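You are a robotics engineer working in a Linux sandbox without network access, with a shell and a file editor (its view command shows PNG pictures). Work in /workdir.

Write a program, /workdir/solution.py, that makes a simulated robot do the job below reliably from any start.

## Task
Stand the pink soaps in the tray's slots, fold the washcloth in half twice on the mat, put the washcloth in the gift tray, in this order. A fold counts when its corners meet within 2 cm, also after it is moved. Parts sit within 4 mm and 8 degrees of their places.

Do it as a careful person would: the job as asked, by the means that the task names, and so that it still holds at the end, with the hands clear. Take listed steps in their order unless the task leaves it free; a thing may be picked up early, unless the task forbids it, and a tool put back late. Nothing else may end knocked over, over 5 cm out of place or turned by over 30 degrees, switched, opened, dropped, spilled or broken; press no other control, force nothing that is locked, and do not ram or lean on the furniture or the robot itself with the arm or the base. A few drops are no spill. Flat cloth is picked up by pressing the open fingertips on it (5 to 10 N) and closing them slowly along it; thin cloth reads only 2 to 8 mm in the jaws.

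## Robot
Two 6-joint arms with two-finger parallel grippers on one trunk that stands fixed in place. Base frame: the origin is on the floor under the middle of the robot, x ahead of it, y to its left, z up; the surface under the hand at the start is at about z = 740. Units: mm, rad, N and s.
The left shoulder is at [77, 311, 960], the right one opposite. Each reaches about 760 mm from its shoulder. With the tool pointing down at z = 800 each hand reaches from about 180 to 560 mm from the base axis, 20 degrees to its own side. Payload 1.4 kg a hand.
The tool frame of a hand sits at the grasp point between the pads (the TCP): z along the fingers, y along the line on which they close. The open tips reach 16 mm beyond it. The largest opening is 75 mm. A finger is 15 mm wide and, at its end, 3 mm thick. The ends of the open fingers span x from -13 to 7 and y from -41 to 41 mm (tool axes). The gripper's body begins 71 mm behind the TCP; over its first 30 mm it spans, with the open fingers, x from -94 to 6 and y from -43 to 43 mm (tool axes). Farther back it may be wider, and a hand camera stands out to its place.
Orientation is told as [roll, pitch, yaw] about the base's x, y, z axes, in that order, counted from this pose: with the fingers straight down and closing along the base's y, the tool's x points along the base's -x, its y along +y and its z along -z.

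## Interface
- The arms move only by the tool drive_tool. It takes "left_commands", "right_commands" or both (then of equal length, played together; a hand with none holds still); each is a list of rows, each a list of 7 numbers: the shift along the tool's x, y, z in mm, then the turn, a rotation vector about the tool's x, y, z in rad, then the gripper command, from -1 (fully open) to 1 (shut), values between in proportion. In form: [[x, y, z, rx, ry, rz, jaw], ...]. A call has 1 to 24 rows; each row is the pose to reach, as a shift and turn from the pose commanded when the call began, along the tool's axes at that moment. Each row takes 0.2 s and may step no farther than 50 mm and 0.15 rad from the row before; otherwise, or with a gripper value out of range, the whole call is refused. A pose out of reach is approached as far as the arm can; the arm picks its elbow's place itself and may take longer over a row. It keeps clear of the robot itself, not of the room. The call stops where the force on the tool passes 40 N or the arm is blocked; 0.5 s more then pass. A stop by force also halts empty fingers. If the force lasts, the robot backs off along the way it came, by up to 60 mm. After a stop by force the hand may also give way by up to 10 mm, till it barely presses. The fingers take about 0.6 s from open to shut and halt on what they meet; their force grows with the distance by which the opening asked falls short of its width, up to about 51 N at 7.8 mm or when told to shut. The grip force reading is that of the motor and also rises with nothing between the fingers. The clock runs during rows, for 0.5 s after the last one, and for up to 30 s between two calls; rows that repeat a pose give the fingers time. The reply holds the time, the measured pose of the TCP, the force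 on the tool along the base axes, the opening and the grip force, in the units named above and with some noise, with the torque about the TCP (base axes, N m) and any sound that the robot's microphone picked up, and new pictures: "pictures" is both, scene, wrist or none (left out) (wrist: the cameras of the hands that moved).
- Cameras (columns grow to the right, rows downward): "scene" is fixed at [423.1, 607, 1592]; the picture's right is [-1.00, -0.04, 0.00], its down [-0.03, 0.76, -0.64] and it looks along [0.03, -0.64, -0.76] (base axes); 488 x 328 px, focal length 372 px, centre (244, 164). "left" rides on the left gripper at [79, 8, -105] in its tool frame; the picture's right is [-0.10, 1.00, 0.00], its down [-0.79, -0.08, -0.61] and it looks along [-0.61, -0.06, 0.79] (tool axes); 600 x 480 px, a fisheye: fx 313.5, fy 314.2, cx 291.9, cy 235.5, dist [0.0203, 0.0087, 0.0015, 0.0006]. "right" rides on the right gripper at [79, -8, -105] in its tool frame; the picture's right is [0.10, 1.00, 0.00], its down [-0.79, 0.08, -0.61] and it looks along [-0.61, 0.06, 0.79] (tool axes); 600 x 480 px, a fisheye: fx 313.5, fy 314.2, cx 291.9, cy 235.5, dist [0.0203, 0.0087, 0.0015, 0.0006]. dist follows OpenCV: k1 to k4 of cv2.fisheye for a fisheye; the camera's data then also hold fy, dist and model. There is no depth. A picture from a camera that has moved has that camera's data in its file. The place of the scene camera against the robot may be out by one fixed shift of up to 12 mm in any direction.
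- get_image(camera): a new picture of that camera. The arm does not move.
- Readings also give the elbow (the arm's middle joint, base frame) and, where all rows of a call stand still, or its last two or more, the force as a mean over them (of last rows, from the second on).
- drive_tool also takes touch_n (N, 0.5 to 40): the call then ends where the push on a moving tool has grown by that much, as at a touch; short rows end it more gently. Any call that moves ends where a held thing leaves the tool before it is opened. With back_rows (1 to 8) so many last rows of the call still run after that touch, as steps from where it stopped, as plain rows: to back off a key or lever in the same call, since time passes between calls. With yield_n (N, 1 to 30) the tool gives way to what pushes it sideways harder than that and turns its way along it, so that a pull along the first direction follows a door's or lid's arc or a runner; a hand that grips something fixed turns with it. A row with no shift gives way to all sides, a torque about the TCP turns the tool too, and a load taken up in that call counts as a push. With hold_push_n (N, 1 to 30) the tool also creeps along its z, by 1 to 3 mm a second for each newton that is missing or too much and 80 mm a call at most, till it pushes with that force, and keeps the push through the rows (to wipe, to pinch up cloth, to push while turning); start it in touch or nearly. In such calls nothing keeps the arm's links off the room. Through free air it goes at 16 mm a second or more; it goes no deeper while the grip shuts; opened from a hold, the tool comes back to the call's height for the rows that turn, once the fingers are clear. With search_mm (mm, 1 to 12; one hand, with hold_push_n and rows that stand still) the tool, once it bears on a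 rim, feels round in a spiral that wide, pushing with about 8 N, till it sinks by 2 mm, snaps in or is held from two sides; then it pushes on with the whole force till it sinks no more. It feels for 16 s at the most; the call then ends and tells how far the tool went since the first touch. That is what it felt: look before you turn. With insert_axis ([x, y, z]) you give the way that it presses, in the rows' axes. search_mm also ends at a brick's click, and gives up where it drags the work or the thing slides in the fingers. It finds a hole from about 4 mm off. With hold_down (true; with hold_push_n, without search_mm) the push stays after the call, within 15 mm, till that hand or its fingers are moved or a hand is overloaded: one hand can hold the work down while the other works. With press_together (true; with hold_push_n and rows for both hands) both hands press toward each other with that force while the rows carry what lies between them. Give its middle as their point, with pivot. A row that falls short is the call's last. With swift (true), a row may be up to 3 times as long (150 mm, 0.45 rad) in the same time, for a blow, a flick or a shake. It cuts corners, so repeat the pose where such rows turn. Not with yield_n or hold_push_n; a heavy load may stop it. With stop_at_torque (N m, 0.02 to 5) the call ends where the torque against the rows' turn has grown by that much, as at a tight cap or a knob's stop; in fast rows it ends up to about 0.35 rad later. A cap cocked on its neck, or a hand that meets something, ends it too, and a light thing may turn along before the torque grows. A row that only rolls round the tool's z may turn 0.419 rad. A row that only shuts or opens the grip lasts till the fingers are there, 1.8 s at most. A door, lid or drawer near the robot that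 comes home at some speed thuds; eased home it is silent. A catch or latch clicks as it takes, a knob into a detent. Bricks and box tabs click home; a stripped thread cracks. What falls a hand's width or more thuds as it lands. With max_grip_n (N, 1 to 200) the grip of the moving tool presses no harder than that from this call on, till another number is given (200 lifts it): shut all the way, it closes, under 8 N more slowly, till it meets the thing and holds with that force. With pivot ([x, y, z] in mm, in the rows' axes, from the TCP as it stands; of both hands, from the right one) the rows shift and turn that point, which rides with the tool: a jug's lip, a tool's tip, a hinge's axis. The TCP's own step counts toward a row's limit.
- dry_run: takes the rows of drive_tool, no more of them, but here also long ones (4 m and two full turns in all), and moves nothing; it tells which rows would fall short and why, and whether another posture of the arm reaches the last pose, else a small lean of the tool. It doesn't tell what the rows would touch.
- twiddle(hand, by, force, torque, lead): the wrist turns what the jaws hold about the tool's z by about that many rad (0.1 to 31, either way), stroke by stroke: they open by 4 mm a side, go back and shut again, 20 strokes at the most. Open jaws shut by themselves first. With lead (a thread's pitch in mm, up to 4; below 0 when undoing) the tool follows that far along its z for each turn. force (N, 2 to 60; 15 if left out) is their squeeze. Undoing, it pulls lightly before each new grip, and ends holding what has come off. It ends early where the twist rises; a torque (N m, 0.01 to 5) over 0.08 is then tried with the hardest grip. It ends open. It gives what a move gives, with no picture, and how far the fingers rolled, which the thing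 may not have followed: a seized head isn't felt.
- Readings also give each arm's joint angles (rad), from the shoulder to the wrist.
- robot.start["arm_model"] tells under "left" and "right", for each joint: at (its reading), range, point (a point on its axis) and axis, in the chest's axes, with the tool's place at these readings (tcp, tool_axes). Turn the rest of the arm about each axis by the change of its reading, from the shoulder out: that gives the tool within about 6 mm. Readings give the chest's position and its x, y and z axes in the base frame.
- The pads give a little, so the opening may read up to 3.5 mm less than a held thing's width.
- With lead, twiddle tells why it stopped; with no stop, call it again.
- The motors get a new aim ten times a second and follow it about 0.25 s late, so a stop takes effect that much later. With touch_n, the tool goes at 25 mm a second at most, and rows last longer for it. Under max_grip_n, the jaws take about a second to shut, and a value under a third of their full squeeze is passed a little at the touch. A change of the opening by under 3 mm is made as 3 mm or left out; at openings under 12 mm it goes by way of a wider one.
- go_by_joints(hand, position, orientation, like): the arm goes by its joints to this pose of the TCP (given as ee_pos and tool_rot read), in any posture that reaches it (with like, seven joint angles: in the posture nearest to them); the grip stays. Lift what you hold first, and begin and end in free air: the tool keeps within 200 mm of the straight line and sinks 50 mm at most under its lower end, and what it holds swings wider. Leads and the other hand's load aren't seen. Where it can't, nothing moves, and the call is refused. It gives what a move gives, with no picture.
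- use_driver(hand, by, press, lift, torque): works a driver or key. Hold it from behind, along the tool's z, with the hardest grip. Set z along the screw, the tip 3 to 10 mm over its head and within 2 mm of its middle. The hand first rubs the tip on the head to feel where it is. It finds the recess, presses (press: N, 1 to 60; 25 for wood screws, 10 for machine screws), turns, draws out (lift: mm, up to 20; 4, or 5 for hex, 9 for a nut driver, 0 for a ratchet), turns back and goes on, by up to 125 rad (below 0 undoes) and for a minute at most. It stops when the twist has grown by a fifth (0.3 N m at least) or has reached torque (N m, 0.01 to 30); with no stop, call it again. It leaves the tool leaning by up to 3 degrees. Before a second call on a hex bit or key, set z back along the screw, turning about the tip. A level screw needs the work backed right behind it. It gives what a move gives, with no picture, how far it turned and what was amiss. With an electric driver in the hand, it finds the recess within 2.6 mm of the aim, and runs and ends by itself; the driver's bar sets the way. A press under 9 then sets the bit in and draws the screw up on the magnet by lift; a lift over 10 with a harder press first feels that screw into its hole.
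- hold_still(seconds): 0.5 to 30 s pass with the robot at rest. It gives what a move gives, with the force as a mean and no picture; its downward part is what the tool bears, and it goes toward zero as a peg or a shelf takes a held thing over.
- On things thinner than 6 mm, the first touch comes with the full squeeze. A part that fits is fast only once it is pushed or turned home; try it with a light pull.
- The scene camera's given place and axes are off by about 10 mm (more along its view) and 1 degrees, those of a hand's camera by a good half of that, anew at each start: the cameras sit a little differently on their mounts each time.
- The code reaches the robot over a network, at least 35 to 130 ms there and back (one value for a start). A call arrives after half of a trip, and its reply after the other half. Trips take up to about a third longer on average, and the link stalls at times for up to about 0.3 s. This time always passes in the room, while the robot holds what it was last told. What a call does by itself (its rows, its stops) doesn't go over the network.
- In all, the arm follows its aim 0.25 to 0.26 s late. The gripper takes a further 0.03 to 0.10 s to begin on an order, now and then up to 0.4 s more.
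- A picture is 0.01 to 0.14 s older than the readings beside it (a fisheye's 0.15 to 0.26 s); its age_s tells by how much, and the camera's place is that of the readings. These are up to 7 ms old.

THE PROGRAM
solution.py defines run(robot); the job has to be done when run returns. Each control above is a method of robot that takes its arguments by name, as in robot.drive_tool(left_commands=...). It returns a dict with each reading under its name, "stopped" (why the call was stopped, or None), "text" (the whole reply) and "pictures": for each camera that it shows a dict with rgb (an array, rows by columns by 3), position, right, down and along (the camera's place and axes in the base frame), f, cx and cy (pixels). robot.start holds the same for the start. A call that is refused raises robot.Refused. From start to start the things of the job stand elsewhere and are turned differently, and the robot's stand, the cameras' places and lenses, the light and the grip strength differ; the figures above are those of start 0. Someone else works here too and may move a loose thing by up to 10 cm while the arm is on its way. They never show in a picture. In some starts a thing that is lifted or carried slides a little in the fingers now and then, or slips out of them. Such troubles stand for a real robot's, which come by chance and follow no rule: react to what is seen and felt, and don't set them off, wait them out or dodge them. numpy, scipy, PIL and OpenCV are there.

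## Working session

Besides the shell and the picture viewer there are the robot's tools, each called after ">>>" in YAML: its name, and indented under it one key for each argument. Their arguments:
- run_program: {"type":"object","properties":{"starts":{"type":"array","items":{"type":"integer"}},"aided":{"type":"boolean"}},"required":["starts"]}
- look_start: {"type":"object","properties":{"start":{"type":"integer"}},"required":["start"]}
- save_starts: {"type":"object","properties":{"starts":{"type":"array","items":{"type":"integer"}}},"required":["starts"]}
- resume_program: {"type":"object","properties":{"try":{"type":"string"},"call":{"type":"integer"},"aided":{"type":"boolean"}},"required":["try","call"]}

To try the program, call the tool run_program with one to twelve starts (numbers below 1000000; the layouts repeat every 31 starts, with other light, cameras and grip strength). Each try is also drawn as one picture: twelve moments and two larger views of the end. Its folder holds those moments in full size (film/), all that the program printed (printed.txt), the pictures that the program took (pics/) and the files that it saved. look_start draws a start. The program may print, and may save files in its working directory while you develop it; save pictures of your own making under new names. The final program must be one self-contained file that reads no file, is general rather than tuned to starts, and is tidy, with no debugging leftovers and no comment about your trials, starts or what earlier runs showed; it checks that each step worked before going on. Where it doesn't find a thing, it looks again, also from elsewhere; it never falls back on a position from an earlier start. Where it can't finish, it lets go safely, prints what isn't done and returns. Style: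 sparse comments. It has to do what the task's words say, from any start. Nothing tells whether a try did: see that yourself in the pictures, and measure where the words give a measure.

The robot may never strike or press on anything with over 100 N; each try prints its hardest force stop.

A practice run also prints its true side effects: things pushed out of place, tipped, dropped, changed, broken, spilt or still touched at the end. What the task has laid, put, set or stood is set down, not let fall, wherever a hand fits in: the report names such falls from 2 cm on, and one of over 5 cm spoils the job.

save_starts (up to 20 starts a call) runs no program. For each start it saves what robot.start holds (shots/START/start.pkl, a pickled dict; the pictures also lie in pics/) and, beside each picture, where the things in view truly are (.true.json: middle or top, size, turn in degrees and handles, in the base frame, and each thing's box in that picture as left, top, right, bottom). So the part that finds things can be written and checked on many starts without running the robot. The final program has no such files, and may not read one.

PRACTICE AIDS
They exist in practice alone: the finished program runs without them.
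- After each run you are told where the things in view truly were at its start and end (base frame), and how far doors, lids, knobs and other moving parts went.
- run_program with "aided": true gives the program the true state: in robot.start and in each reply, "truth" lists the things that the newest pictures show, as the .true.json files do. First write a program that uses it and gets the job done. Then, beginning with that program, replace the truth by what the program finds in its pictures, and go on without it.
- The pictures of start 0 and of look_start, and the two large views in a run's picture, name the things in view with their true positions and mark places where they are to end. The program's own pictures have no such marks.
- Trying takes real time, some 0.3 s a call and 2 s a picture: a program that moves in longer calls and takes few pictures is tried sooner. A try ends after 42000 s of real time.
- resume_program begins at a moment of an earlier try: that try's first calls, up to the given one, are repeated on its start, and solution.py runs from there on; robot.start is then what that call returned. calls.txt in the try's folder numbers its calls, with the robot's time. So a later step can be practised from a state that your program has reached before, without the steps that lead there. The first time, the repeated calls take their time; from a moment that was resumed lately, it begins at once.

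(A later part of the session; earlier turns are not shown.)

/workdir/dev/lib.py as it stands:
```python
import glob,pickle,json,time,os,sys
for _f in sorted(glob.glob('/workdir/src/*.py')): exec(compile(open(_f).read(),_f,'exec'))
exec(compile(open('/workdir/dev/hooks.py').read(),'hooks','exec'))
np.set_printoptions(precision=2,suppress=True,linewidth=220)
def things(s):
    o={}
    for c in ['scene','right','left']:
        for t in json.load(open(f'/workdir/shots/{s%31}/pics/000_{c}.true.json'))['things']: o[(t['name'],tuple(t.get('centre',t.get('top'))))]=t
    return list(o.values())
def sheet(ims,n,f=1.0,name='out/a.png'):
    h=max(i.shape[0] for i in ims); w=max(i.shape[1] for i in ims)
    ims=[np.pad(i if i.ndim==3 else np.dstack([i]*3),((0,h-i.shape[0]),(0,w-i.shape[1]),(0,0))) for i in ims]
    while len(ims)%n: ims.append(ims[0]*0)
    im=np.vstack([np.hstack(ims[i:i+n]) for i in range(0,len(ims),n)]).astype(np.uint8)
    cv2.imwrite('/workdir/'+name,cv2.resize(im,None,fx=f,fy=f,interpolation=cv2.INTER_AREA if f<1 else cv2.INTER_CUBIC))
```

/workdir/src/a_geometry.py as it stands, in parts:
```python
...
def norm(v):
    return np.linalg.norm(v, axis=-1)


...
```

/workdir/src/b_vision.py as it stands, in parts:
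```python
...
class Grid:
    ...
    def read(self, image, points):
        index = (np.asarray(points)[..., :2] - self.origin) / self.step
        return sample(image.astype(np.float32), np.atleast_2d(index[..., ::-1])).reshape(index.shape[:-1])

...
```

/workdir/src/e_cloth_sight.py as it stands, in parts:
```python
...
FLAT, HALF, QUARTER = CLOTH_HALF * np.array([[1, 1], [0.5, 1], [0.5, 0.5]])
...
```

```bash
cd /workdir; cat > dev/t85.py <<'EOF'
# strokes with the state after lifting (from the 'seen' lines)
import glob,re,sys,numpy as np
def tri(s): return np.array([list(map(int,c)) for c in re.findall(r'\((-?\d+),(-?\d+),(-?\d+)\)',s)])
num=r'-?\d+\.?\d*(?:e-?\d+)?'
def match(A,B):
    import itertools
    return B[list(min(itertools.permutations(range(4)),key=lambda p:((A-B[list(p)])**2*[1,1,9]).sum()))]
H=[];Q=[]
for f in sorted(sum([glob.glob('/workdir/runs/%s*/log.txt'%p) for p in sys.argv[1:]],[])):
    L=open(f).read().split('\n'); A=None
    for i,l in enumerate(L):
        if '  plan' in l: who=re.findall(r"\('(\w+)', \[\[(.*?)\]",l); who=who and who[0][0][0]+' '+who[0][1].replace('.0','')
        if ' C (' in l and ('] HALF' in l or '] QUARTER' in l or '] IN TRAY' in l):
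            A=tri(l.split(' C ')[1]); kind=l.split('] ')[1].split()[0]; fr=np.array(l.split('[')[2].split(']')[0].split(),float)
            if kind=='HALF':
                m=[i for i in range(4) if A[i,1]<0]; p=[i for i in range(4) if A[i,1]>0]
                if len(m)!=2: A=None; continue
                o=sorted(m,key=lambda i:A[i,2])+sorted(p,key=lambda i:A[i,2])
            else: o=np.argsort(A[:,2])
        if '] stroked' in l and A is not None and ' C (' in l:
            v=np.array(re.findall(num,l.split('stroked')[1].split(' C ')[0]),float); B=tri(l.split(' C ')[1])
            S=[tri(x.split('true')[1]) for x in L[i+1:i+6] if '  seen' in x and 'true' in x][:2 if kind=='HALF' else 1]
            if not S or sum(map(len,S))!=4: A=B; continue
            C=match(B,np.vstack(S)); d=(B-A)[o,:2]; e=(C-A)[o,:2]; A=C
            s='%s %-10s at %3d ask (%3d,%3d) short %3d F(%3d,%3d,%2d) '%(f.split('/')[-2].replace('_start','_').ljust(6),who,v[1],v[2],v[3],np.hypot(v[4],v[5]),*v[7:10].round())
            if kind=='HALF':
                n,fa=(1,3) if v[1]<0 else (3,1)
                H.append((np.arctan2(abs(v[3]),v[2]).round(1),s+'near (%3d,%3d)->(%3d,%3d) far (%3d,%3d)->(%3d,%3d) B(%d,%d)'%(*d[n],*e[n],*d[fa],*e[fa],*e[n-1])))
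            else: Q.append((np.arctan2(v[3],v[2]).round(1),s+kind[:2]+' T1 (%3d,%3d)->(%3d,%3d) '%(*d[3],*e[3])+' '.join('(%3d,%3d)'%tuple(x) for x in e[2::-1])))
print('\n'.join(s for _,s in sorted(H))); print('\n'.join(s for _,s in sorted(Q)))
EOF
python3 dev/t85.py 079 080
```

```text
079_55 r 74, 0    at  92 ask ( 31,  1) short   1 F(  1,  4, 2) near ( 22,  7)->( 21,  7) far ( -1, 10)->( -1, 10) B(1,0)
079_62 r -43, 10  at  92 ask ( 23, -1) short   5 F( -3,  1, 4) near ( 10,  4)->( 10,  4) far ( -1,  2)->( -1,  2) B(0,1)
080_93 l -91, 0   at -84 ask ( 22,  0) short   3 F( -9,  3, 4) near ( 17, -1)->( 25, -3) far ( -1, -2)->( -1, -2) B(10,-1)
080_93 l -91, 0   at -84 ask ( 27,  0) short   2 F( -8,  3, 4) near ( 19, -3)->( 31, -4) far ( -1, -2)->( -1, -3) B(8,0)
080_93 l -91, 10  at -84 ask ( 16,  0) short   2 F( -9,  4, 4) near (  9,  1)->(  9,  0) far (  0,  0)->(  0,  0) B(0,0)
080_93 l -91, 10  at -84 ask ( 16,  0) short   3 F( -9,  2, 4) near (  8,  0)->(  8,  0) far (  0,  0)->(  0,  0) B(0,0)
080_93 l -91, 10  at -84 ask ( 16,  0) short   5 F( -9,  2, 4) near (  2,  0)->( 10,  0) far (  0,  0)->(  0,  0) B(0,0)
080_93 l 45, 0    at -76 ask ( 16,  0) short   3 F( -4,  0, 5) near (  1,  0)->(  1,  0) far (  0,  0)->(  0,  0) B(0,0)
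080_93 l 45, 0    at -76 ask ( 16,  0) short   4 F( -6,  0, 4) near (  2,  1)->(  3,  1) far (  0,  0)->(  0,  0) B(0,0)
079_55 r 96, 0    at  92 ask ( 24, -3) short   1 F( -6,  0, 3) near ( 23,  6)->( 22,  6) far ( -2,  8)->( -2,  8) B(8,2)
079_73 r -40, 0   at  92 ask ( 23,  3) short   5 F( -7, -1, 4) near ( 13,  8)->( 20, 11) far ( -1,  4)->( -2,  6) B(1,1)
080_93 l 47, 0    at -76 ask ( 15, -1) short   1 F( -5,  0, 4) near (  4,  3)->(  5,  3) far (  0, -1)->(  0, -1) B(0,0)
080_93 l 52, 0    at -76 ask ( 15, -2) short   3 F( -8,  1, 3) near (  6,  2)->( 11,  0) far ( -2, -1)->( -2, -1) B(0,0)
080_93 r 130, 0   at  92 ask ( 21,  2) short   6 F(-10, -2, 4) near ( 13,  5)->( 19,  8) far ( -2,  4)->( -3,  7) B(4,1)
080_99 l -82, 0   at -92 ask ( 18, -2) short   3 F( -8,  3, 3) near (  7,  0)->( 11, -1) far (  0, -1)->(  0, -1) B(1,-1)
079_55 r 101, 0   at  92 ask ( 14, -3) short   2 F( -5,  1, 3) near (  7,  1)->(  7,  1) far ( -1,  2)->( -1,  2) B(2,0)
079_64 r -70, 0   at  92 ask ( 15, -5) short   8 F( -9, -2, 5) near (  4,  1)->(  8,  0) far ( -1,  0)->( -1,  1) B(4,0)
079_71 l -103, 0  at -92 ask ( 15, -4) short   5 F( -8,  2, 5) near (  6,  0)->(  8, -1) far ( -2, -2)->( -3, -3) B(2,-1)
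079_71 l -99, 0   at -92 ask ( 14, -5) short   6 F( -9,  2, 5) near (  3, -1)->(  4, -1) far (  0,  0)->(  0,  0) B(0,0)
079_55 l -104, 0  at -92 ask (  0,-10) short   4 F( -8,  1, 4) near (  0,  0)->(  0,  0) far (  0,  0)->(  0,  0) B(0,0)
079_55 l -104, 0  at -92 ask (  0,-11) short   5 F( -8,  1, 5) near (  0, -1)->(  0, -1) far (  0,  0)->(  0,  0) B(0,0)
079_55 l -104, 0  at -92 ask (  0,-12) short   4 F(-10,  2, 5) near (  1, -3)->(  1, -3) far ( -2, -1)->( -2, -1) B(0,0)
079_55 l -104, 0  at -92 ask (  0,-21) short   2 F( -9,  1, 4) near (  1,-13)->(  1,-14) far ( -7,-14)->( -7,-14) B(0,0)
079_55 l -46, 0   at -84 ask (  0,-12) short   2 F( -6,  1, 4) near (  2, -5)->(  2, -5) far ( -5, -4)->( -5, -3) B(0,0)
079_55 l -46, 0   at -84 ask (  0,-22) short   2 F( -6,  0, 3) near (  4,-17)->(  4,-17) far ( -7,-17)->( -7,-17) B(-1,-5)
079_62 l -1, 0    at -84 ask (  0, -9) short   2 F(  7, -6, 1) near (  0, -1)->(  0, -1) far (  0, -1)->( -1, -1) B(1,0)
079_62 l -1, 0    at -84 ask (  0,-10) short   1 F(  8, -6, 0) near (  0, -1)->(  0, -1) far (  0,  0)->(  0,  0) B(0,-1)
079_62 l -1, 0    at -84 ask (  0,-11) short   1 F(  6, -6, 1) near (  1, -1)->(  1, -1) far ( -1, -1)->( -1, -1) B(0,-1)
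079_62 l -1, 0    at -84 ask (  0,-22) short   1 F(  3, -4, 2) near (  2,-12)->(  2,-13) far ( -5,-16)->( -5,-16) B(0,-2)
079_71 l -29, 0   at -92 ask (  0,-23) short   0 F( -9,  0, 4) near (  1,-14)->(  1,-13) far ( -5,-14)->( -5,-14) B(0,0)
079_73 l -2, 0    at -92 ask (  0,-26) short   1 F(  3, -3, 0) near (  3,-20)->(  4,-20) far (-10,-19)->(-10,-19) B(0,-3)
079_73 l 13, 0    at -92 ask (  0,-14) short   1 F(  1, -4,-1) near (  2, -3)->(  2, -3) far ( -5, -5)->( -5, -5) B(0,0)
079_73 l 13, 0    at -92 ask (  0,-18) short   1 F(  3, -3, 0) near (  3, -8)->(  3, -8) far ( -5,-14)->( -5,-14) B(0,0)
079_73 l 13, 0    at -92 ask (  0,-22) short   0 F(  3, -4,-1) near (  0, -6)->(  0, -7) far ( -3, -5)->( -3, -6) B(-1,-1)
079_73 l 15, 0    at -92 ask (  0,-22) short   2 F(  4, -4,-1) near (  4,-13)->(  5,-13) far (-11,-16)->(-11,-16) B(0,0)
079_73 l 15, 0    at -92 ask (  0,-30) short   0 F(  1, -5,-1) near (  0, -7)->(  0, -7) far ( -4, -7)->( -5, -6) B(0,0)
079_77 l 2, 0     at -92 ask (  0, -9) short   0 F(  4, -1, 1) near (  0, -1)->(  1, -1) far ( -2, -2)->( -2, -2) B(0,0)
079_77 l 2, 0     at -92 ask (  0,-32) short   0 F(  2, -1, 0) near (  3,-18)->(  4,-19) far (-15,-21)->(-15,-21) B(0,-1)
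080_86 l -44, 0   at -88 ask (  0,-18) short   2 F( -6,  0, 3) near (  3, -9)->(  3, -9) far ( -8,-12)->( -8,-11) B(0,-1)
080_93 l -0, 0    at -76 ask (  0,-16) short   1 F(  4, -5, 1) near (  2, -5)->(  2, -5) far ( -5, -7)->( -6, -6) B(0,-1)
080_93 l -0, 0    at -76 ask (  0,-24) short   0 F(  4, -5, 2) near (  3,-15)->(  3,-15) far ( -7,-19)->( -8,-18) B(0,-1)
080_93 l -1, 0    at -84 ask (  0,-23) short   1 F(  4, -4, 1) near (  4,-13)->(  4,-13) far ( -8,-16)->( -8,-16) B(0,0)
080_93 l -1, 0    at -84 ask (  0,-25) short   0 F(  4, -5, 1) near (  0, -4)->(  0, -4) far ( -2, -3)->( -2, -3) B(0,-1)
080_99 l 1, 0     at -92 ask (  0,-23) short   2 F(  3, -4, 1) near (  2,-12)->(  2,-12) far ( -4,-13)->( -5,-13) B(0,-2)
080_93 l 8, 0     at -84 ask ( -4,-29) short   1 F(  6, -5,-1) near (  1,-19)->(  1,-19) far (-15,-21)->(-15,-21) B(-1,0)
079_73 l 13, 0    at -92 ask ( -3,-15) short   1 F(  4, -4, 1) near (  2, -7)->(  2, -7) far ( -3, -7)->( -3, -7) B(0,0)
080_86 r -22, 0   at  92 ask ( -5, 12) short   1 F(  3,  1, 1) near ( -3,  4)->( -3,  5) far ( -1,  4)->( -1,  4) B(0,0)
080_99 l 25, 0    at -92 ask ( -7,-14) short   0 F(  4, -4, 0) near ( -1, -6)->( -1, -6) far ( -5, -8)->( -5, -7) B(0,0)
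079_73 l 31, 0    at -92 ask (-13,-21) short   1 F(  3, -3, 0) near ( -5,-12)->( -5,-12) far ( -7,-10)->( -7,-10) B(0,0)
080_93 l 30, 0    at -72 ask (-11,-18) short   0 F(  5, -3, 0) near ( -3,-11)->( -3,-11) far ( -4,-11)->( -5,-11) B(-2,-1)
080_99 l 28, 0    at -92 ask (-12,-22) short   1 F(  3, -2, 1) near ( -4, -5)->( -4, -7) far ( -7, -9)->( -7, -9) B(0,0)
080_99 l 28, 0    at -92 ask (-12,-22) short   2 F(  3, -3, 1) near ( -3, -4)->( -3, -4) far ( -2, -4)->( -2, -3) B(-3,-4)
080_86 l -10, 0   at -88 ask (-14,-21) short   0 F(  2, -4, 1) near ( -7,-10)->( -7,-10) far ( -6, -9)->( -6, -9) B(0,-1)
079_64 l 53, 0    at -88 ask (-16,-13) short   0 F(  4, -3, 1) near (-11, -5)->(-11, -5) far ( -2, -6)->( -2, -6) B(-1,0)
080_93 l 56, 0    at -84 ask (-24,-16) short   0 F(  4, -3,-1) near (-14,-10)->(-14,-10) far ( -7,-10)->( -7,-10) B(-3,0)
079_64 l -102, 0  at -84 ask (-19, -4) short   0 F(  7, -3,-2) near (-15,  0)->(-15,  0) far (  0,  0)->(  0,  0) B(-2,0)
080_93 r -38, 0   at  92 ask (-19,  2) short   1 F(  4,  2, 1) near (-14,  0)->(-17,  0) far (  0,  1)->(  0,  1) B(-2,0)
080_93 l -91, 0   at -72 ask (-13,  0) short   1 F(  6, -2, 0) near ( -5,  1)->( -5,  1) far (  0,  0)->(  0,  0) B(-1,1)
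080_93 l -91, 0   at -84 ask (-13,  0) short   0 F(  5, -2, 0) near ( -7,  1)->( -8,  0) far (  0,  0)->(  0,  0) B(0,0)
080_93 l -91, 0   at -84 ask (-13,  0) short   1 F(  8, -3, 0) near ( -9,  1)->( -9,  1) far (  0,  0)->(  0,  0) B(-1,0)
080_93 l -91, 0   at -84 ask (-15,  0) short   1 F(  4, -1, 0) near (-10,  2)->( -9,  3) far (  0,  1)->(  1,  1) B(0,0)
080_93 l -91, 0   at -84 ask (-19,  0) short   1 F(  4, -1, 0) near (-18,  2)->(-19,  2) far (  0,  0)->(  0,  0) B(-3,-1)
080_93 l -91, 0   at -84 ask (-27,  0) short   1 F(  5, -3, 0) near (-24,  2)->(-25,  2) far (  0,  1)->(  0,  1) B(0,0)
080_99 l -97, 0   at -10 ask (-12, -1) short   1 F(  4, -2, 1) QU T1 ( -8,  1)->(-10,  0) ( -1, -1) ( -1,  0) (  0,  0)
080_99 l -109, 0  at -14 ask (-15, -4) short   1 F(  6, -4,-1) QU T1 (-15, -1)->(-16,  1) (-11,  1) ( -3, -1) (  0,  0)
079_73 l 52, 0    at -20 ask (-13, -9) short   1 F(  3, -3, 0) QU T1 ( -7, -4)->( -7, -2) ( -5, -4) ( -1, -1) (  0,  0)
079_77 l -41, 0   at -23 ask ( -9, -8) short   1 F( -4,  0, 1) QU T1 ( -1, -4)->( -5, -5) ( -2, -5) (  1, -2) ( -1, -1)
079_73 l 35, 0    at -24 ask ( -7, -8) short   1 F(  4, -5,-1) QU T1 ( -2, -3)->( -4, -2) ( -2, -2) (  0, -1) (  0,  0)
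079_64 l 35, 0    at -26 ask ( -8,-11) short   1 F(  4, -3, 0) QU T1 ( -2, -3)->( -4, -4) (  0, -2) (  0, -2) (  0,  0)
079_55 l -18, 0   at -28 ask ( -4, -8) short   1 F( -3, -2, 2) QU T1 (  0, -2)->( -2, -2) (  0, -1) (  0,  0) (  0,  0)
079_55 l -18, 0   at -28 ask ( -9,-18) short   0 F(  0, -4, 1) QU T1 ( -3, -7)->( -7, -8) ( -4, -7) ( -2, -4) (  0,  0)
079_62 l 21, 0    at -29 ask ( -5,-14) short   1 F(  4, -4, 1) QU T1 ( -3, -8)->( -7, -7) ( -2, -3) ( -2, -3) (  0, -1)
079_64 l 18, 0    at -29 ask ( -4,-12) short   1 F(  4, -4, 1) QU T1 (  0, -2)->( -2, -2) ( -1, -1) ( -1, -1) (  0,  0)
079_73 l 29, 0    at -29 ask ( -7,-22) short   1 F(  3, -2, 0) QU T1 ( -1,-15)->( -3,-14) ( -3,-12) (  0, -2) (  0, -1)
079_55 l -45, 10  at -29 ask ( -4,-18) short   1 F( -7,  1, 3) QU T1 ( -2, -9)->( -5, -8) ( -1, -8) ( -1, -5) (  0,  0)
079_64 l 4, 0     at -30 ask ( -1,-10) short   1 F(  5, -4, 1) QU T1 ( -1, -3)->( -1, -3) ( -2, -3) (  1, -2) (  0,  0)
079_73 l -8, 0    at -30 ask (  0,-13) short   1 F(  1, -3, 0) QU T1 (  2, -7)->(  1, -6) (  0, -6) ( -1, -4) (  0,  0)
079_73 l 15, 0    at -30 ask ( -1,-20) short   1 F(  2, -3, 0) QU T1 (  1,-13)->(  1,-12) (  1,-10) (  0, -4) (  0,  0)
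079_73 l -12, 0   at -30 ask (  1, -9) short   1 F(  2, -4, 0) QU T1 ( -1, -3)->( -1, -3) (  0, -1) (  0,  0) (  0,  0)
079_64 l -7, 0    at -30 ask (  3,-20) short   1 F(  4, -4, 0) QU T1 (  2,-14)->(  1,-14) (  2, -8) (  1, -4) (  0,  0)
079_55 l -126, -10 at -28 ask (  4,-11) short   3 F( -9,  4, 3) QU T1 (  2, -3)->(  2, -3) (  1, -1) (  0,  0) (  0,  0)
079_62 l -66, 0   at -29 ask (  3, -9) short   1 F(  4, -5, 2) QU T1 (  1, -3)->(  0, -3) (  0, -3) (  0,  0) (  0,  0)
080_93 l -78, 0   at -28 ask (  7,-14) short   0 F( -7,  1, 2) QU T1 (  3, -7)->(  2, -7) (  3, -6) (  1, -5) (  0,  0)
080_93 l -90, 0   at -25 ask (  8,-10) short   1 F( -6,  0, 3) QU T1 (  4, -4)->(  3, -4) (  2, -4) (  0, -2) (  0,  0)
080_99 l -73, 0   at -15 ask ( 12, -4) short   2 F( -7,  3, 3) QU T1 (  6, -3)->(  7, -3) (  0,  0) (  0,  0) (  0,  0)
080_99 l -78, 0   at -13 ask ( 14, -3) short   2 F( -6,  3, 4) QU T1 (  4, -1)->(  3, -1) (  0,  0) (  1,  0) (  0,  0)
080_86 l -38, 0   at  14 ask (  3, 19) short   0 F(  4,  0, 1) QU T1 (  4, 12)->(  4, 12) (  4,  7) (  0,  1) (  0,  0)
080_93 l -52, 0   at   7 ask (-16, 16) short   0 F(  6, -1, 0) QU T1 (-10, 10)->(-12, 10) ( -6,  6) ( -3,  2) (  0,  0)
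080_93 l -64, 0   at   4 ask (-25, 16) short   1 F(  9, -2, 0) QU T1 (-11,  7)->(-13,  7) ( -7,  4) (  0,  1) ( -1,  0)
080_93 l -67, 0   at   3 ask (-22, 13) short   1 F(  7, -3, 0) QU T1 (-21, 14)->(-23, 16) (-20, 14) ( -6,  4) (  0,  1)
080_93 l -72, 0   at   1 ask (-13,  5) short   1 F(  7, -2, 0) QU T1 ( -8,  6)->(-11,  8) ( -2,  2) ( -1,  0) (  0,  0)
```

```bash
cd /workdir; python3 dev/t73.py 075 079 080; python3 dev/sum.py 075 079 080 | cut -c1-400
```

```text
075_34  r 1, 0     h-1 ledge stay   7 carry  13 far -2.4 | press  2.0 z 3.4 F 6.9 slide -4.6 w 6.7 | stay   4 | Tr   8 T2-T1  15 T1  -8 x [5 6 6] was 7 1 span 16
075_37  r -1, 0    h-1 ledge stay   6 carry   9 far -3.2 | press  1.6 z 3.8 F 6.5 slide -4.8 w 7.6 | stay   4 | Tr   4 T2-T1  13 T1  -9 x [-1  2 -2] was -2 0 span 13
075_45  r 1, 0     h+1 ledge stay   7 carry  12 far -1.3 | press  3.1 z 2.0 F 5.0 slide -2.0 w 6.6 | stay   7 | Tr   7 T2-T1  11 T1 -14 x [-1  0  0] was 0 -1 span 21
075_53  r 13, 0    h-1 ledge stay   8 carry  10 far -1.9 | press -0.9 z 2.8 F 7.3 slide -2.5 w 8.1 | stay   5 | Tr   5 T2-T1  12 T1   4 x [-2  3  0] was -1 0 span 16
079_55  l -57, 10  h-1 ledge stay  10 carry  11 far -4.6 | press  2.2 z 4.6 F 6.5 slide -4.0 w 6.5 | stay  10 | Tr   9 T2-T1   3 T1 -17 x [-1 -3  2] was -1 -4 span 26
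079_55  l -42, 10  h-1 ledge stay  10 carry  13 far -3.3 | press  0.5 z 4.9 F 6.7 slide -10.3 w 6.5 | stay   7 | Tr   8 T2-T1  15 T1 -14 x [-3 -1  3] was -4 -1 span 22
079_62  r 1, 30    h-1 ledge stay  11 carry  11 far -2.4 | press  1.1 z 6.5 F 8.5 slide -5.3 w 6.0 | stay  11 | Tr  11 T2-T1   6 T1 -12 x [-13 -18 -10] was -14 -6 span 23
079_64  r 1, 20    h-1 ledge stay  11 carry  11 far -2.2 | press  1.1 z 5.8 F 8.9 slide -6.8 w 6.3 | stay  10 | Tr  10 T2-T1   5 T1 -13 x [3 0 6] was 4 -5 span 23
079_64  r 5, 20    h-1 ledge stay   9 carry  13 far -3.5 | press  2.2 z 5.7 F 8.6 slide -3.8 w 7.0 | stay   7 | Tr   7 T2-T1   9 T1 -14 x [ 4 -2  0] was 4 -1 span 21
079_71  l -32, 10  h-1 ledge stay  14 carry  16 far -0.4 | press  0.8 z 5.0 F 7.4 slide -0.4 w 6.6 | stay  13 | Tr  14 T2-T1   6 T1   9 x [2 1 6] was 2 -6 span 15
079_73  r -0, 0    h-1 ledge stay  12 carry  14 far -0.7 | press  0.3 z 3.3 F 6.4 slide -6.7 w 6.8 | stay   9 | Tr   9 T2-T1  13 T1 -10 x [6 6 6] was 7 3 span 19
079_73  r -0, 0    h-1 ledge stay  10 carry  12 far -1.7 | press  0.1 z 3.4 F 7.6 slide -4.4 w 8.4 | stay   6 | Tr   7 T2-T1  14 T1  -9 x [6 8 0] was 6 7 span 17
079_73  r 14, 0    h-1 ledge stay   8 carry  12 far -3.2 | press  1.6 z 3.5 F 7.5 slide -3.4 w 7.6 | stay   5 | Tr   6 T2-T1  13 T1 -15 x [ 0 -2 -3] was 1 0 span 21
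079_73  r 15, 0    h-1 ledge stay  10 carry  11 far -2.3 | press  1.9 z 3.4 F 6.9 slide  1.6 w 7.6 | stay   9 | Tr   8 T2-T1   4 T1 -18 x [-2  2  1] was 0 2 span 26
079_73  r -2, 0    h-1 ledge stay  11 carry  17 far -0.4 | press  1.6 z 3.1 F 8.0 slide -2.9 w 6.5 | stay   8 | Tr   8 T2-T1  12 T1  -6 x [-3 10  6] was -1 6 span 16
079_77  l 2, 0     h+1 ledge stay  10 carry  12 far -2.1 | press -1.0 z 2.5 F 5.4 slide -5.6 w 6.5 | stay   9 | Tr   8 T2-T1   4 T1  -9 x [2 0 6] was 4 -4 span 17
080_86  l -46, 0   h-1 ledge stay  12 carry  13 far -0.8 | press -0.5 z 2.8 F 7.3 slide -1.2 w 7.8 | stay  10 | Tr  10 T2-T1   4 T1  13 x [11  1  4] was 12 -5 span 17
080_93  r -1, 30   h-1 ledge stay  14 carry  16 far  2.8 | press  0.6 z 5.0 F 9.4 slide -5.3 w 6.7 | stay  12 | Tr  14 T2-T1   0 T1  11 x [ 8  8 18] was 9 -9 span 21
080_93  r -2, 30   h-1 ledge stay  12 carry  15 far  0.9 | press  2.3 z 5.2 F 8.8 slide -4.1 w 7.0 | stay  12 | Tr  13 T2-T1   2 T1   9 x [11  9 17] was 13 -7 span 19
080_93  r -2, 30   h-1 ledge stay  12 carry  12 far  0.1 | press  1.5 z 5.1 F 8.4 slide -5.8 w 6.8 | stay  11 | Tr  12 T2-T1  -2 T1  12 x [ 7 11 11] was 8 0 span 16
080_99  r -2, 0    h-1 ledge stay  15 carry  14 far -0.7 | press  0.1 z 3.4 F 6.2 slide -3.1 w 6.7 | stay  12 | Tr  12 T2-T1  12 T1   2 x [2 2 9] was 6 -7 span 14
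080_99  r -1, 0    h-1 ledge stay  14 carry  15 far  1.8 | press  0.9 z 3.5 F 6.5 slide -3.1 w 7.6 | stay  12 | Tr  13 T2-T1   9 T1   1 x [11 11  8] was 10 1 span 17
075_34 soaps@220/392s Sx2 F1@280 ! ~ F2 Q16 (12.5) stow16@380 T19 (18.3) ~ (20.4) ~ (15.8) DONE 15 z[13, 21, 27, 36]
075_37 soaps@195/364s Sx2 F1@258 ~x3 F2 Q14 (11.9) stow14@399 T17 (16.6) ~ (16.6) ~ (12.7) DONE 17 z[8, 13, 24, 30]
075_45 soaps@179/311s Sx2 F1@239 ~x4 F2 Q21 (16.8) ~ (12.3) stow14@413 T17 (15.9) DONE 17 z[8, 12, 22, 35]
075_53 ! <a soap slipped out of the fingers> soaps@191/359s Sx3 F1@282 ! ~x2 F2 Q17 (18.6) ~ (11.6) stow13@404 T15 (13.8) DONE 15 z[8, 16, 22, 29]
079_55 ! <a soap slipped out of the fingers> soaps@223/444s Sx2 F1@282 !x2 ~x5 F2 Q26 (24.3) ~ (21.5) ~ (19.0) UNFOLD@493 !x2 Sx2 Dx2 Sx2 F1@665 ~x4 F2 Q23 (21.2) ~ (16.3) ~ (15.4) stow16@863 T12 (11.8) DONE 12 z[8, 14, 19, 34]
079_62 soaps@200/363s Sx4 F1@313 ~x5 F2 Q23 (19.3) ~ (17.8) ~ (14.7) stow20@532 T20 (15.3) DONE 20 z[8, 11, 17, 28]
079_64 soaps@185/344s S F1@220 !x2 ~ F2 Q23 (20.2) ~ (20.6) ~ (19.1) ~ (18.4) UNFOLD@338 ! Sx2 F1@412 ~x2 F2 Q21 (21.0) ~ (14.0) stow12@545 T13 (11.1) DONE 13 z[8, 8, 17, 25]
079_71 soaps@201/372s S F1@239 ! ~x3 F2 Q15 (12.3) stow15@388 T12 (8.9) DONE 12 z[9, 17, 22, 33]
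079_73 ! <a soap is no longer where it was> ! <a soap slipped out of the fingers> soaps@288/599s Sx4 F1@398 ! <a corner of the washcloth can't be mad> ~ <a corner of the washcloth can't be mad> ~ F2 Q19 (17.9) ~ (14.5) ~ (12.9) <the folded washcloth can't be brought > Q16 (13.0) <the folded washcloth can't be brought > Q16 (12.8) <the folded washcloth can't be brought > UNFOLD@616 !x2 S <the washc
079_77 DRAW TRAY <the tray is no longer where it was> DRAW TRAYx6 soaps@288/623s Sx3 D S D S F1@466 ~x2 F2 Q17 (53.1) ~ (14.0) stow15@602 T17 (14.6) DONE 17 z[10, 20, 24, 35]
080_42 soaps@159/317s Sx2 D S D Sx4 D Sx2 D Sx3 Dx2 Sx42 TROUBLE the washcloth could not be folded neatly
080_86 ! <a soap slipped out of the fingers> soaps@214/425s Sx3 F1@298 !x2 ~x3 F2 Q18 (18.5) ~ (13.3) stow15@433 T15 (13.6) DONE 15 z[8, 11, 22, 31]
080_93 soaps@195/362s S F1@233 ! ~x7 UNFOLD@400 Sx3 F1@497 ~x2 F2 Q21 (23.8) ~ (17.6) ~ (22.9) ~ (18.4) UNFOLD@629 Sx2 F1@706 ~x7 F2 Q19 (18.9) ~ (21.6) ~ (18.9) UNFOLD@922 Sx3 F1@1033 ! ~x7 UNFOLD@1202 S <the fingers missed the washcloth> S <the fingers missed the washcloth> Sx3 F1@1340 ~ F2 Q17 (16.1) ~ (13.1) stow12@1448 T13 (14.0) DONE 13 z[8, 13, 29, 37]
080_99 soaps@188/365s Sx2 F1@250 ! ~x2 F2 Q14 (15.7) ~ (16.4) ~ (21.1) UNFOLD@382 Sx3 F1@480 !x2 ~x3 F2 Q17 (16.8) ~ (19.0) ~ (15.5) stow16@627 T13 (13.1) DONE 13 z[7, 13, 25, 29]
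```

```bash
cd /workdir; diff old/src_0119/f_cloth_plan.py src/f_cloth_plan.py; cat > dev/t86.py <<'EOF'
# second folds: corners (Tr,T2,T1 relative to B; x inward, y outward, z) after leading and after letting go
import glob,re,sys,numpy as np
def cs(l): return np.array([list(map(int,c)) for c in re.findall(r'\((-?\d+),(-?\d+),(-?\d+)\)',l.split(' C ')[1])])
num=r'-?\d+\.?\d*(?:e-?\d+)?'
def rel(Q,o): return ' '.join('(%3d,%3d,%2d)'%(Q[i,0]-Q[o[0],0],Q[o[0],1]-Q[i,1],Q[i,2]) for i in o[1:])
for f in sorted(sum([glob.glob('/workdir/runs/%s*/log.txt'%p) for p in sys.argv[1:]],[])):
    A=None; arm=''
    for l in open(f):
        if '  plan' in l: arm=re.findall(r"\('(\w+)', \[\[(.*?)\], \[(.*?)\]",l); arm=arm and arm[0][0][0]+' '+arm[0][1].replace('.0','')+'/'+arm[0][2].split(',')[1].replace('.0','')
        if '] FOLD 2' in l and ' C (' in l:
            A=cs(l); fr=np.array(l.split('FOLD 2 [')[1].split(']')[0].split(),float); far=float(l.split('FOLD 2 [')[1].split(']')[1].split()[0]); who=arm
            st=[i for i in range(4) if A[i,1]<0]; ca=[i for i in range(4) if A[i,1]>0]
            if len(st)!=2: A=None; continue
            B,Tr=sorted(st,key=lambda i:A[i,2]); T1,T2=sorted(ca,key=lambda i:A[i,2]); o=[B,Tr,T2,T1]; out=np.array([-np.sin(fr[2]),np.cos(fr[2])])*fr[3]; D=None
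        if A is not None and '] shut (' in l: S=cs(l)
        if A is not None and '] led' in l: D=cs(l); v=np.array(re.findall(num,l.split('led')[1].split(' C ')[0]),float)
        if A is not None and D is not None and '] QUARTER' in l:
            Q=cs(l)
            print(f.split('/')[-2].replace('_start','_').ljust(7),who.ljust(14),'far %4.1f'%far,'Bx %d,%d'%(A[B,0],A[T1,0]),'shut',S[T2],S[T1],'tip %4.1f %4.1f'%(-v[1:3]@out,v[3]),'Bmove',D[B,:2]-A[B,:2],'| led',rel(D,o),'| Q',rel(Q,o)); A=None
EOF
python3 dev/t86.py 075 079 080
```

```text
7c7
< FIRST_FOLD_OFFSET = 5.5
---
> FIRST_FOLD_OFFSET = 6.5
9c9
< SECOND_FOLD_LANDING = 98.0
---
> SECOND_FOLD_LANDING = 103.0
11,13c11,17
< END_LEDGE = 15.0
< # A narrow ledge along the open side shows where the bottom layer ends.
< SIDE_LEDGE = 2.0
---
> END_LEDGE = 14.0
> # The ledges along the open side, at the end that is carried and at the one that stays, where it shows the bottom corner.
> SIDE_LEDGES = np.array([-1.0, 5.5])
> # A stroked layer springs back by about this much.
> SPRING = 9.0
> # The topmost corner curls up, so it lies farther in than it looks.
> CURL = np.array([0.0, 2.5])
15a20
> IF_NEED_BE_NARROWLY = (4, 1, -2)
102c107
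<     def routes(self, rig, things, count):
---
>     def routes(self, rig, things, count, clearance):
118,119c123,124
<                 fine = rig.room((centres + np.where(radii > 0, 0, 18)[:, None] * UP, radii), things) > 4
<                 fine &= rig.room((centres, radii), things, floor=0) > 4
---
>                 fine = rig.room((centres + np.where(radii > 0, 0, 18)[:, None] * UP, radii), things) > clearance
>                 fine &= rig.room((centres, radii), things, floor=0) > clearance
143c148
< def plan_tasks(rig, tasks, things):
---
> def plan_tasks(rig, tasks, things, clearance):
145c150
<     choices = [task.routes(rig, things, 1 if len(tasks) == 1 else 8) for task in tasks]
---
>     choices = [task.routes(rig, things, 1 if len(tasks) == 1 else 8, clearance) for task in tasks]
158c163
< def best_plan(rig, options, costs, tasks_for, things, tries=25):
---
> def best_plan(rig, options, costs, tasks_for, things, clearances=(4,)):
160,161c165,166
<     for index in np.argsort(costs)[:tries]:
<         plan = plan_tasks(rig, tasks_for(options[index]), things) if np.isfinite(costs[index]) else None
---
>     for clearance, index in itertools.product(clearances, np.argsort(costs)[:25]):
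>         plan = plan_tasks(rig, tasks_for(options[index]), things, clearance) if np.isfinite(costs[index]) else None
163c168
<             note('  plan', getattr(options[index], 'name', options[index]), 'cost', costs[index], plan[0], [(a.name, np.degrees(r[[0, -1], 3:5]).round().tolist()) for a, r in plan[1].items()])  #dev
---
>             note('  plan', getattr(options[index], 'name', options[index]), 'cost', costs[index], plan[0], clearance, [(a.name, np.degrees(r[[0, -1], 3:5]).round().tolist()) for a, r in plan[1].items()])  #dev
075_34  r 1, 0/ 0      far -2.4 Bx -69,-67 shut [-50 118  27] [-37 127   3] tip -0.3 -0.2 Bmove [0 0] | led (  7,  5,18) ( 16,-31,63) ( 21,-75,33) | Q (  5,  8,11) (  6,  7,16) (  6, -8,28)
075_37  r -1, 0/ 0     far -3.2 Bx -65,-67 shut [-42 113  39] [-37 127   3] tip -0.0  1.6 Bmove [-1  0] | led ( -2,  4, 8) ( 13,-35,67) ( 23,-79,24) | Q ( -1,  4, 8) (  2,  4,19) ( -2, -9,27)
075_45  r 1, 0/ 0      far -1.3 Bx -69,-69 shut [-54 105  32] [-37 124   6] tip -1.6 -0.4 Bmove [0 0] | led (  0,  7, 9) (  0,-35,54) ( 12,-72,29) | Q ( -1,  7, 6) (  0, -3,17) (  0,-14,32)
075_53  r 13, 0/ 0     far -1.9 Bx -68,-65 shut [-47 109  38] [-40 127  10] tip  0.1  1.4 Bmove [0 0] | led ( -2,  6,13) ( 12,-61,54) ( 18,-71,35) | Q ( -2,  5,11) (  3, 16,16) (  0,  4,25)
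079_55  l -57, 10/ 10  far -4.6 Bx -68,-67 shut [-55 115  28] [-40 128   3] tip -1.3  1.4 Bmove [0 0] | led ( -1, 10,18) (  1,-34,52) ( 21,-85,32) | Q ( -1,  9,16) ( -3,-14,17) (  2,-17,23)
079_55  l -42, 10/ 10  far -3.3 Bx -63,-67 shut [-49 114  33] [-38 120   3] tip  0.2  3.9 Bmove [0 0] | led ( -5,  6, 6) (  7,-33,66) ( 17,-85,32) | Q ( -3,  8, 6) ( -1,  1,12) (  3,-14,27)
079_62  r 1, 30/ 30    far -2.4 Bx -55,-66 shut [-57 120  22] [-39 126   3] tip -1.9  3.9 Bmove [-1  1] | led (-13, 11, 2) (-12,-35,57) (  9,-80,30) | Q (-13, 11, 3) (-18, -6,13) (-10,-12,25)
079_64  r 1, 20/ 20    far -2.2 Bx -68,-66 shut [-55 115  28] [-40 125   3] tip -0.3  3.0 Bmove [0 0] | led (  4, 10,13) (  3,-40,58) ( 27,-85,26) | Q (  3, 10,13) (  0, -8,16) (  6,-13,26)
079_64  r 5, 20/ 20    far -3.5 Bx -68,-68 shut [-53 108  40] [-42 128   7] tip  0.1  3.6 Bmove [0 0] | led (  4,  7, 4) (  8,-28,56) ( 16,-75,40) | Q (  4,  7, 4) ( -2, -5,13) (  0,-14,20)
079_71  l -32, 10/ 10  far -0.4 Bx -69,-69 shut [-58 117  37] [-39 131  10] tip -1.9  0.3 Bmove [0 1] | led (  2, 13,12) (  8,-17,64) ( 24,-68,34) | Q (  2, 14, 9) (  1, 15,15) (  6,  9,26)
079_73  r -0, 0/ 0     far -0.7 Bx -71,-69 shut [-45 115  34] [-40 125   3] tip -0.8 -0.4 Bmove [0 0] | led (  7,  9,11) (  7,-48,57) ( 16,-75,26) | Q (  6,  9,10) (  6,  3,21) (  6,-10,33)
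079_73  r -0, 0/ 0     far -1.7 Bx -70,-72 shut [-38 123  26] [-46 130  22] tip -0.0  0.7 Bmove [0 0] | led (  6,  6, 7) ( 23,-70,55) ( 17,-76,52) | Q (  6,  7, 7) (  8,  5,20) (  0, -9,22)
079_73  r 14, 0/ 0     far -3.2 Bx -71,-70 shut [-46 119  40] [-43 130   3] tip -1.2 -1.4 Bmove [0 0] | led (  1,  6,13) ( 13,-46,67) ( 20,-84,28) | Q (  0,  6,13) ( -2, -2,16) ( -3,-15,30)
079_73  r 15, 0/ 0     far -2.3 Bx -70,-68 shut [-61 124  24] [-52 133   3] tip -3.3 -0.2 Bmove [0 0] | led ( -1,  9, 5) (  1,-54,51) ( 18,-83,25) | Q ( -2,  8, 5) (  2,-14,20) (  1,-18,26)
079_73  r -2, 0/ 0     far -0.4 Bx -70,-69 shut [-54  91  43] [-45 129   3] tip -2.3  0.1 Bmove [0 0] | led ( -2,  8,12) ( 21,-21,59) ( 14,-73,26) | Q ( -3,  8,10) ( 10,  6,14) (  6, -6,27)
079_77  l 2, 0/ 0      far -2.1 Bx -71,-68 shut [-53 117  16] [-36 123   4] tip -1.1  1.6 Bmove [0 0] | led (  3,  9,17) ( -2,-41,50) ( 17,-72,35) | Q (  2,  8,17) (  0, -5,20) (  6, -9,30)
080_86  l -46, 0/ 0    far -0.8 Bx -76,-67 shut [-62 125  12] [-45 132   3] tip -2.1  1.4 Bmove [1 0] | led ( 11, 10, 4) (  8,-62,40) ( 29,-75,24) | Q ( 11, 10, 2) (  1, 17,13) (  4, 13,22)
080_93  r -1, 30/ 30   far  2.8 Bx -74,-63 shut [-63 117  24] [-35 124  10] tip -1.1  3.0 Bmove [0 0] | led (  9, 13,11) (  9,-23,56) ( 39,-69,32) | Q (  8, 14,13) (  8, 11,18) ( 18, 11,26)
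080_93  r -2, 30/ 30   far  0.9 Bx -78,-65 shut [-60 121  21] [-37 123   3] tip -1.5  2.7 Bmove [0 0] | led ( 13, 12, 9) ( 10,-28,56) ( 43,-70,24) | Q ( 11, 13, 7) (  9, 11,15) ( 17,  9,25)
080_93  r -2, 30/ 30   far  0.1 Bx -74,-68 shut [-42 116  25] [-36 126   7] tip  0.2  4.9 Bmove [0 0] | led (  8, 11, 4) ( 10,-37,44) ( 34,-65,30) | Q (  7, 12, 4) ( 11, 10,22) ( 11, 12,29)
080_99  r -2, 0/ 0     far -0.7 Bx -71,-67 shut [-56 116  36] [-38 126   3] tip -1.4 -0.0 Bmove [0 0] | led (  3, 11,16) (  9,-14,64) ( 26,-68,29) | Q (  2, 12,11) (  2, 14,17) (  9,  2,27)
080_99  r -1, 0/ 0     far  1.8 Bx -76,-69 shut [-46 109  39] [-41 126   7] tip -2.4 -1.5 Bmove [0 0] | led ( 10, 12, 4) ( 20,-21,63) ( 28,-71,36) | Q ( 11, 13, 5) ( 11, 10,19) (  8,  1,24)
```

```bash
cd /workdir; cat dev/t81.py; cat dev/off.py; cat exp/e42.py; cat exp/e32.py; cat dev/build.py
```

```text
import re,sys,glob,numpy as np
np.set_printoptions(precision=1,suppress=True,linewidth=200)
rows=[]
for d in sorted(sum((glob.glob('/workdir/runs/%s_*'%r) for r in sys.argv[1:]),[])):
    try: L=open(d+'/log.txt').read().split('\n')
    except: continue
    n=0
    for l in L:
        if '] HALF' in l: n=0; first=True
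        if 'folded?' in l: fl=l
        m=re.search(r'seen \[(.*?)\] \[(.*?)\] ledges (\S+) (\S+) true (.*)',l)
        if m:
            top,bot=[np.array(m.group(i).split(),float) for i in (1,2)]
            T=[np.array(t.split(','),float) for t in re.findall(r'\((.*?)\)',m.group(5))]
            if len(T)!=2: continue
            # which is the top: the nearer to the seen top
            if np.linalg.norm(T[0][:2]-top)+3<np.linalg.norm(T[1][:2]-top) and T[1][2]-T[0][2]<5: T=T[::-1]
            rows.append([n//2,n%2,top[0],bot[0],T[1][0],T[0][0],float(m.group(3)),float(m.group(4)),T[1][2],T[0][2]])
            if n<2 or abs(bot[0]-T[0][0])>4: print(d[-11:],n//2,'AB'[n%2],'top %.1f (%.0f) bottom %.1f (%.0f) err %.1f ledges %s %s sum %.0f z %.0f %.0f'%(top[0],T[1][0],bot[0],T[0][0],bot[0]-T[0][0],m.group(3),m.group(4),top[0]+T[0][0],T[0][2],T[1][2]))
            n+=1
R=np.array(rows); F=R[R[:,0]==0]
s=F[:,2]+F[:,5]; print('sum',len(s),s.mean(),s.std(),np.percentile(s,[5,25,50,75,95]))
exec(open('/workdir/dev/lib.py').read())
class Rb:
    def __init__(s,S): s.start=pickle.load(open(f'/workdir/shots/{S}/start.pkl','rb'))
    def get_image(s,camera): return {'stopped':None,'text':'','pictures':s.start['pictures']}
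def setup(S):
    rig=Rig(Rb(S)); T=things(S)
    mat=[t for t in T if t['name']=='mat'][0]; tray=[t for t in T if t['name']=='gift tray' and 'centre' in t][0]
    c=np.array(mat['top'],float); yaw=heading(c)+wrap(np.radians(mat['yaw'])-heading(c),np.pi/2)
    rig.mat=(at_height(c,MAT_Z),rot_z(yaw))
    soaps=Soaps(rig); soaps.tray=(at_height(tray['centre'],TABLE_Z),rot_z(np.radians(tray['yaw']))); soaps.filled=[0,1,2,3]
    bar=[t for t in T if 'banded' in t['name']]
    soaps.bystanders=[Box((np.array(b['centre'],float),rot_z(np.radians(b['yaw']))),np.array(b['size'])/2) for b in bar[:1]+[dict(centre=[0,0,0],yaw=0,size=[1,1,1])]][0]; soaps.cloth=Box((np.zeros(3),np.eye(3)),[1,1,1])
    for a in rig.arms: a.q=a.goal=rig.rests[a]
    cloth=[t for t in T if t['name']=='washcloth'][0]
    return rig,Washcloth(rig,soaps),cloth,T
def run(robot):
    rig,w=resumed(robot)
    try:
        w.run(); note('CLOTH DONE',cloth_truth(rig))
    except Trouble as t: note('TROUBLE',t)
def run(robot):
    import re
    rig,w=resumed(robot); S=int(re.search(r'start(\d+)',os.getcwd()).group(1))
    w.frame=np.array({21:[415.19,-241.08,0.27,-1],22:[374.55,-207.45,0.27,-1],9:[391.56,3.54,5.51,1]}[S]); w.folds=2; w.surprises=3
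    def fold(flat,outline): note('FLAT',cloth_truth(rig)); raise Trouble('flat')
    w.fold=fold
    try: w.run()
    except Trouble as t: note('TROUBLE',t)
import sys,glob,re
mode=sys.argv[1] if len(sys.argv)>1 else 'dev'
parts=[open(f).read() for f in sorted(glob.glob('/workdir/src/*.py'))]
src=''.join(parts)
if mode=='final':
    src='\n'.join(l for l in src.split('\n') if not l.rstrip().endswith('#dev')).rstrip()+'\n'
else:
    src+='\n'+open('/workdir/dev/hooks.py').read()
    if mode!='dev': src+='\n'+open(mode).read()
compile(src,'solution.py','exec'); open('/workdir/solution.py','w').write(src)
import symtable,builtins
top=symtable.symtable(src,'s','exec'); known={s.get_name() for s in top.get_symbols() if s.is_assigned() or s.is_imported() or s.is_namespace()}|set(dir(builtins)); used=set()
def walk(t):
    for s in t.get_symbols():
        if s.is_global() and s.is_referenced():
            used.add(s.get_name())
            if s.get_name() not in known: print('UNDEFINED',s.get_name(),'in',t.get_name(),t.get_lineno())
    for c in t.get_children(): walk(c)
walk(top)
attrs=set(re.findall(r'def (\w+)',src))|set(re.findall(r'\.(\w+)\b(?=[^\n(]*=)',src))|set(re.findall(r'__dict__|source',src))
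for m in set(re.findall(r'\b(?:self|rig|arm|grip|outline|w)\.(\w+)',src))-attrs: print('ATTR?',m)
if mode=='final':
    for n in sorted(set(re.findall(r'def (\w+)',src))|{k for k in known if k.isupper()}):
        if len(re.findall(r'\b'+n+r'\b',src))==1 and n not in ('run','__init__'): print('UNUSED',n)
```

```bash
cd /workdir; cat > dev/t87.py <<'EOF'
import re,sys,glob,numpy as np
np.set_printoptions(precision=1,suppress=True,linewidth=200)
rows=[]
for d in sorted(sum((glob.glob('/workdir/runs/%s_*'%r) for r in sys.argv[1:]),[])):
    for l in open(d+'/log.txt'):
        m=re.search(r'seen \[(.*?)\] \[(.*?)\] ledges (\S+) (\S+) true (.*)',l)
        if m:
            top,bot=[np.array(m.group(i).split(),float) for i in (1,2)]
            T=[np.array(t.split(','),float) for t in re.findall(r'\((.*?)\)',m.group(5))]
            if len(T)!=2: continue
            if np.linalg.norm(T[0][:2]-top)+3<np.linalg.norm(T[1][:2]-top) and T[1][2]-T[0][2]<5: T=T[::-1]
            rows.append([top[1]<0,float(m.group(3)),T[1][0]-T[0][0],top[0]-T[1][0],bot[0]-T[0][0]])
R=np.array(rows); S=R[R[:,0]==1]
for lo,hi in ((-9,0.5),(0.5,1.5),(1.5,2.5),(2.5,4),(4,6),(6,9),(9,40)):
    s=S[(S[:,1]>lo)&(S[:,1]<=hi)]; print(lo,hi,len(s),'true',np.sort(s[:,2]).astype(int).tolist(), 'B err',s[:,4].mean().round(1) if len(s) else '',s[:,4].std().round(1) if len(s) else '')
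print('top err',S[:,3].mean(),S[:,3].std())
EOF
python3 dev/t87.py 075 079 080
```

```text
-9 0.5 57 true [-16, -15, -15, -14, -14, -14, -10, -9, -8, -7, -7, -7, -7, -6, -6, -6, -6, -5, -5, -5, -5, -5, -5, -4, -4, -4, -4, -4, -4, -3, -3, -3, -2, -2, -2, -2, -2, -2, -1, -1, -1, -1, -1, -1, -1, -1, -1, -1, -1, 0, 0, 0, 1, 1, 2, 3, 4] B err -1.1 5.0
0.5 1.5 5 true [3, 3, 4, 4, 5] B err 0.8 3.7
1.5 2.5 3 true [2, 3, 4] B err 6.5 8.7
2.5 4 4 true [4, 6, 6, 7] B err 0.2 1.0
4 6 2 true [9, 9] B err 1.1 1.6
6 9 8 true [6, 7, 7, 9, 10, 11, 12, 12] B err 0.6 2.0
9 40 19 true [11, 12, 12, 12, 12, 12, 13, 13, 14, 14, 15, 15, 15, 15, 16, 16, 19, 23, 26] B err 0.8 1.6
top err -0.3316326530612242 1.822903992835893
```

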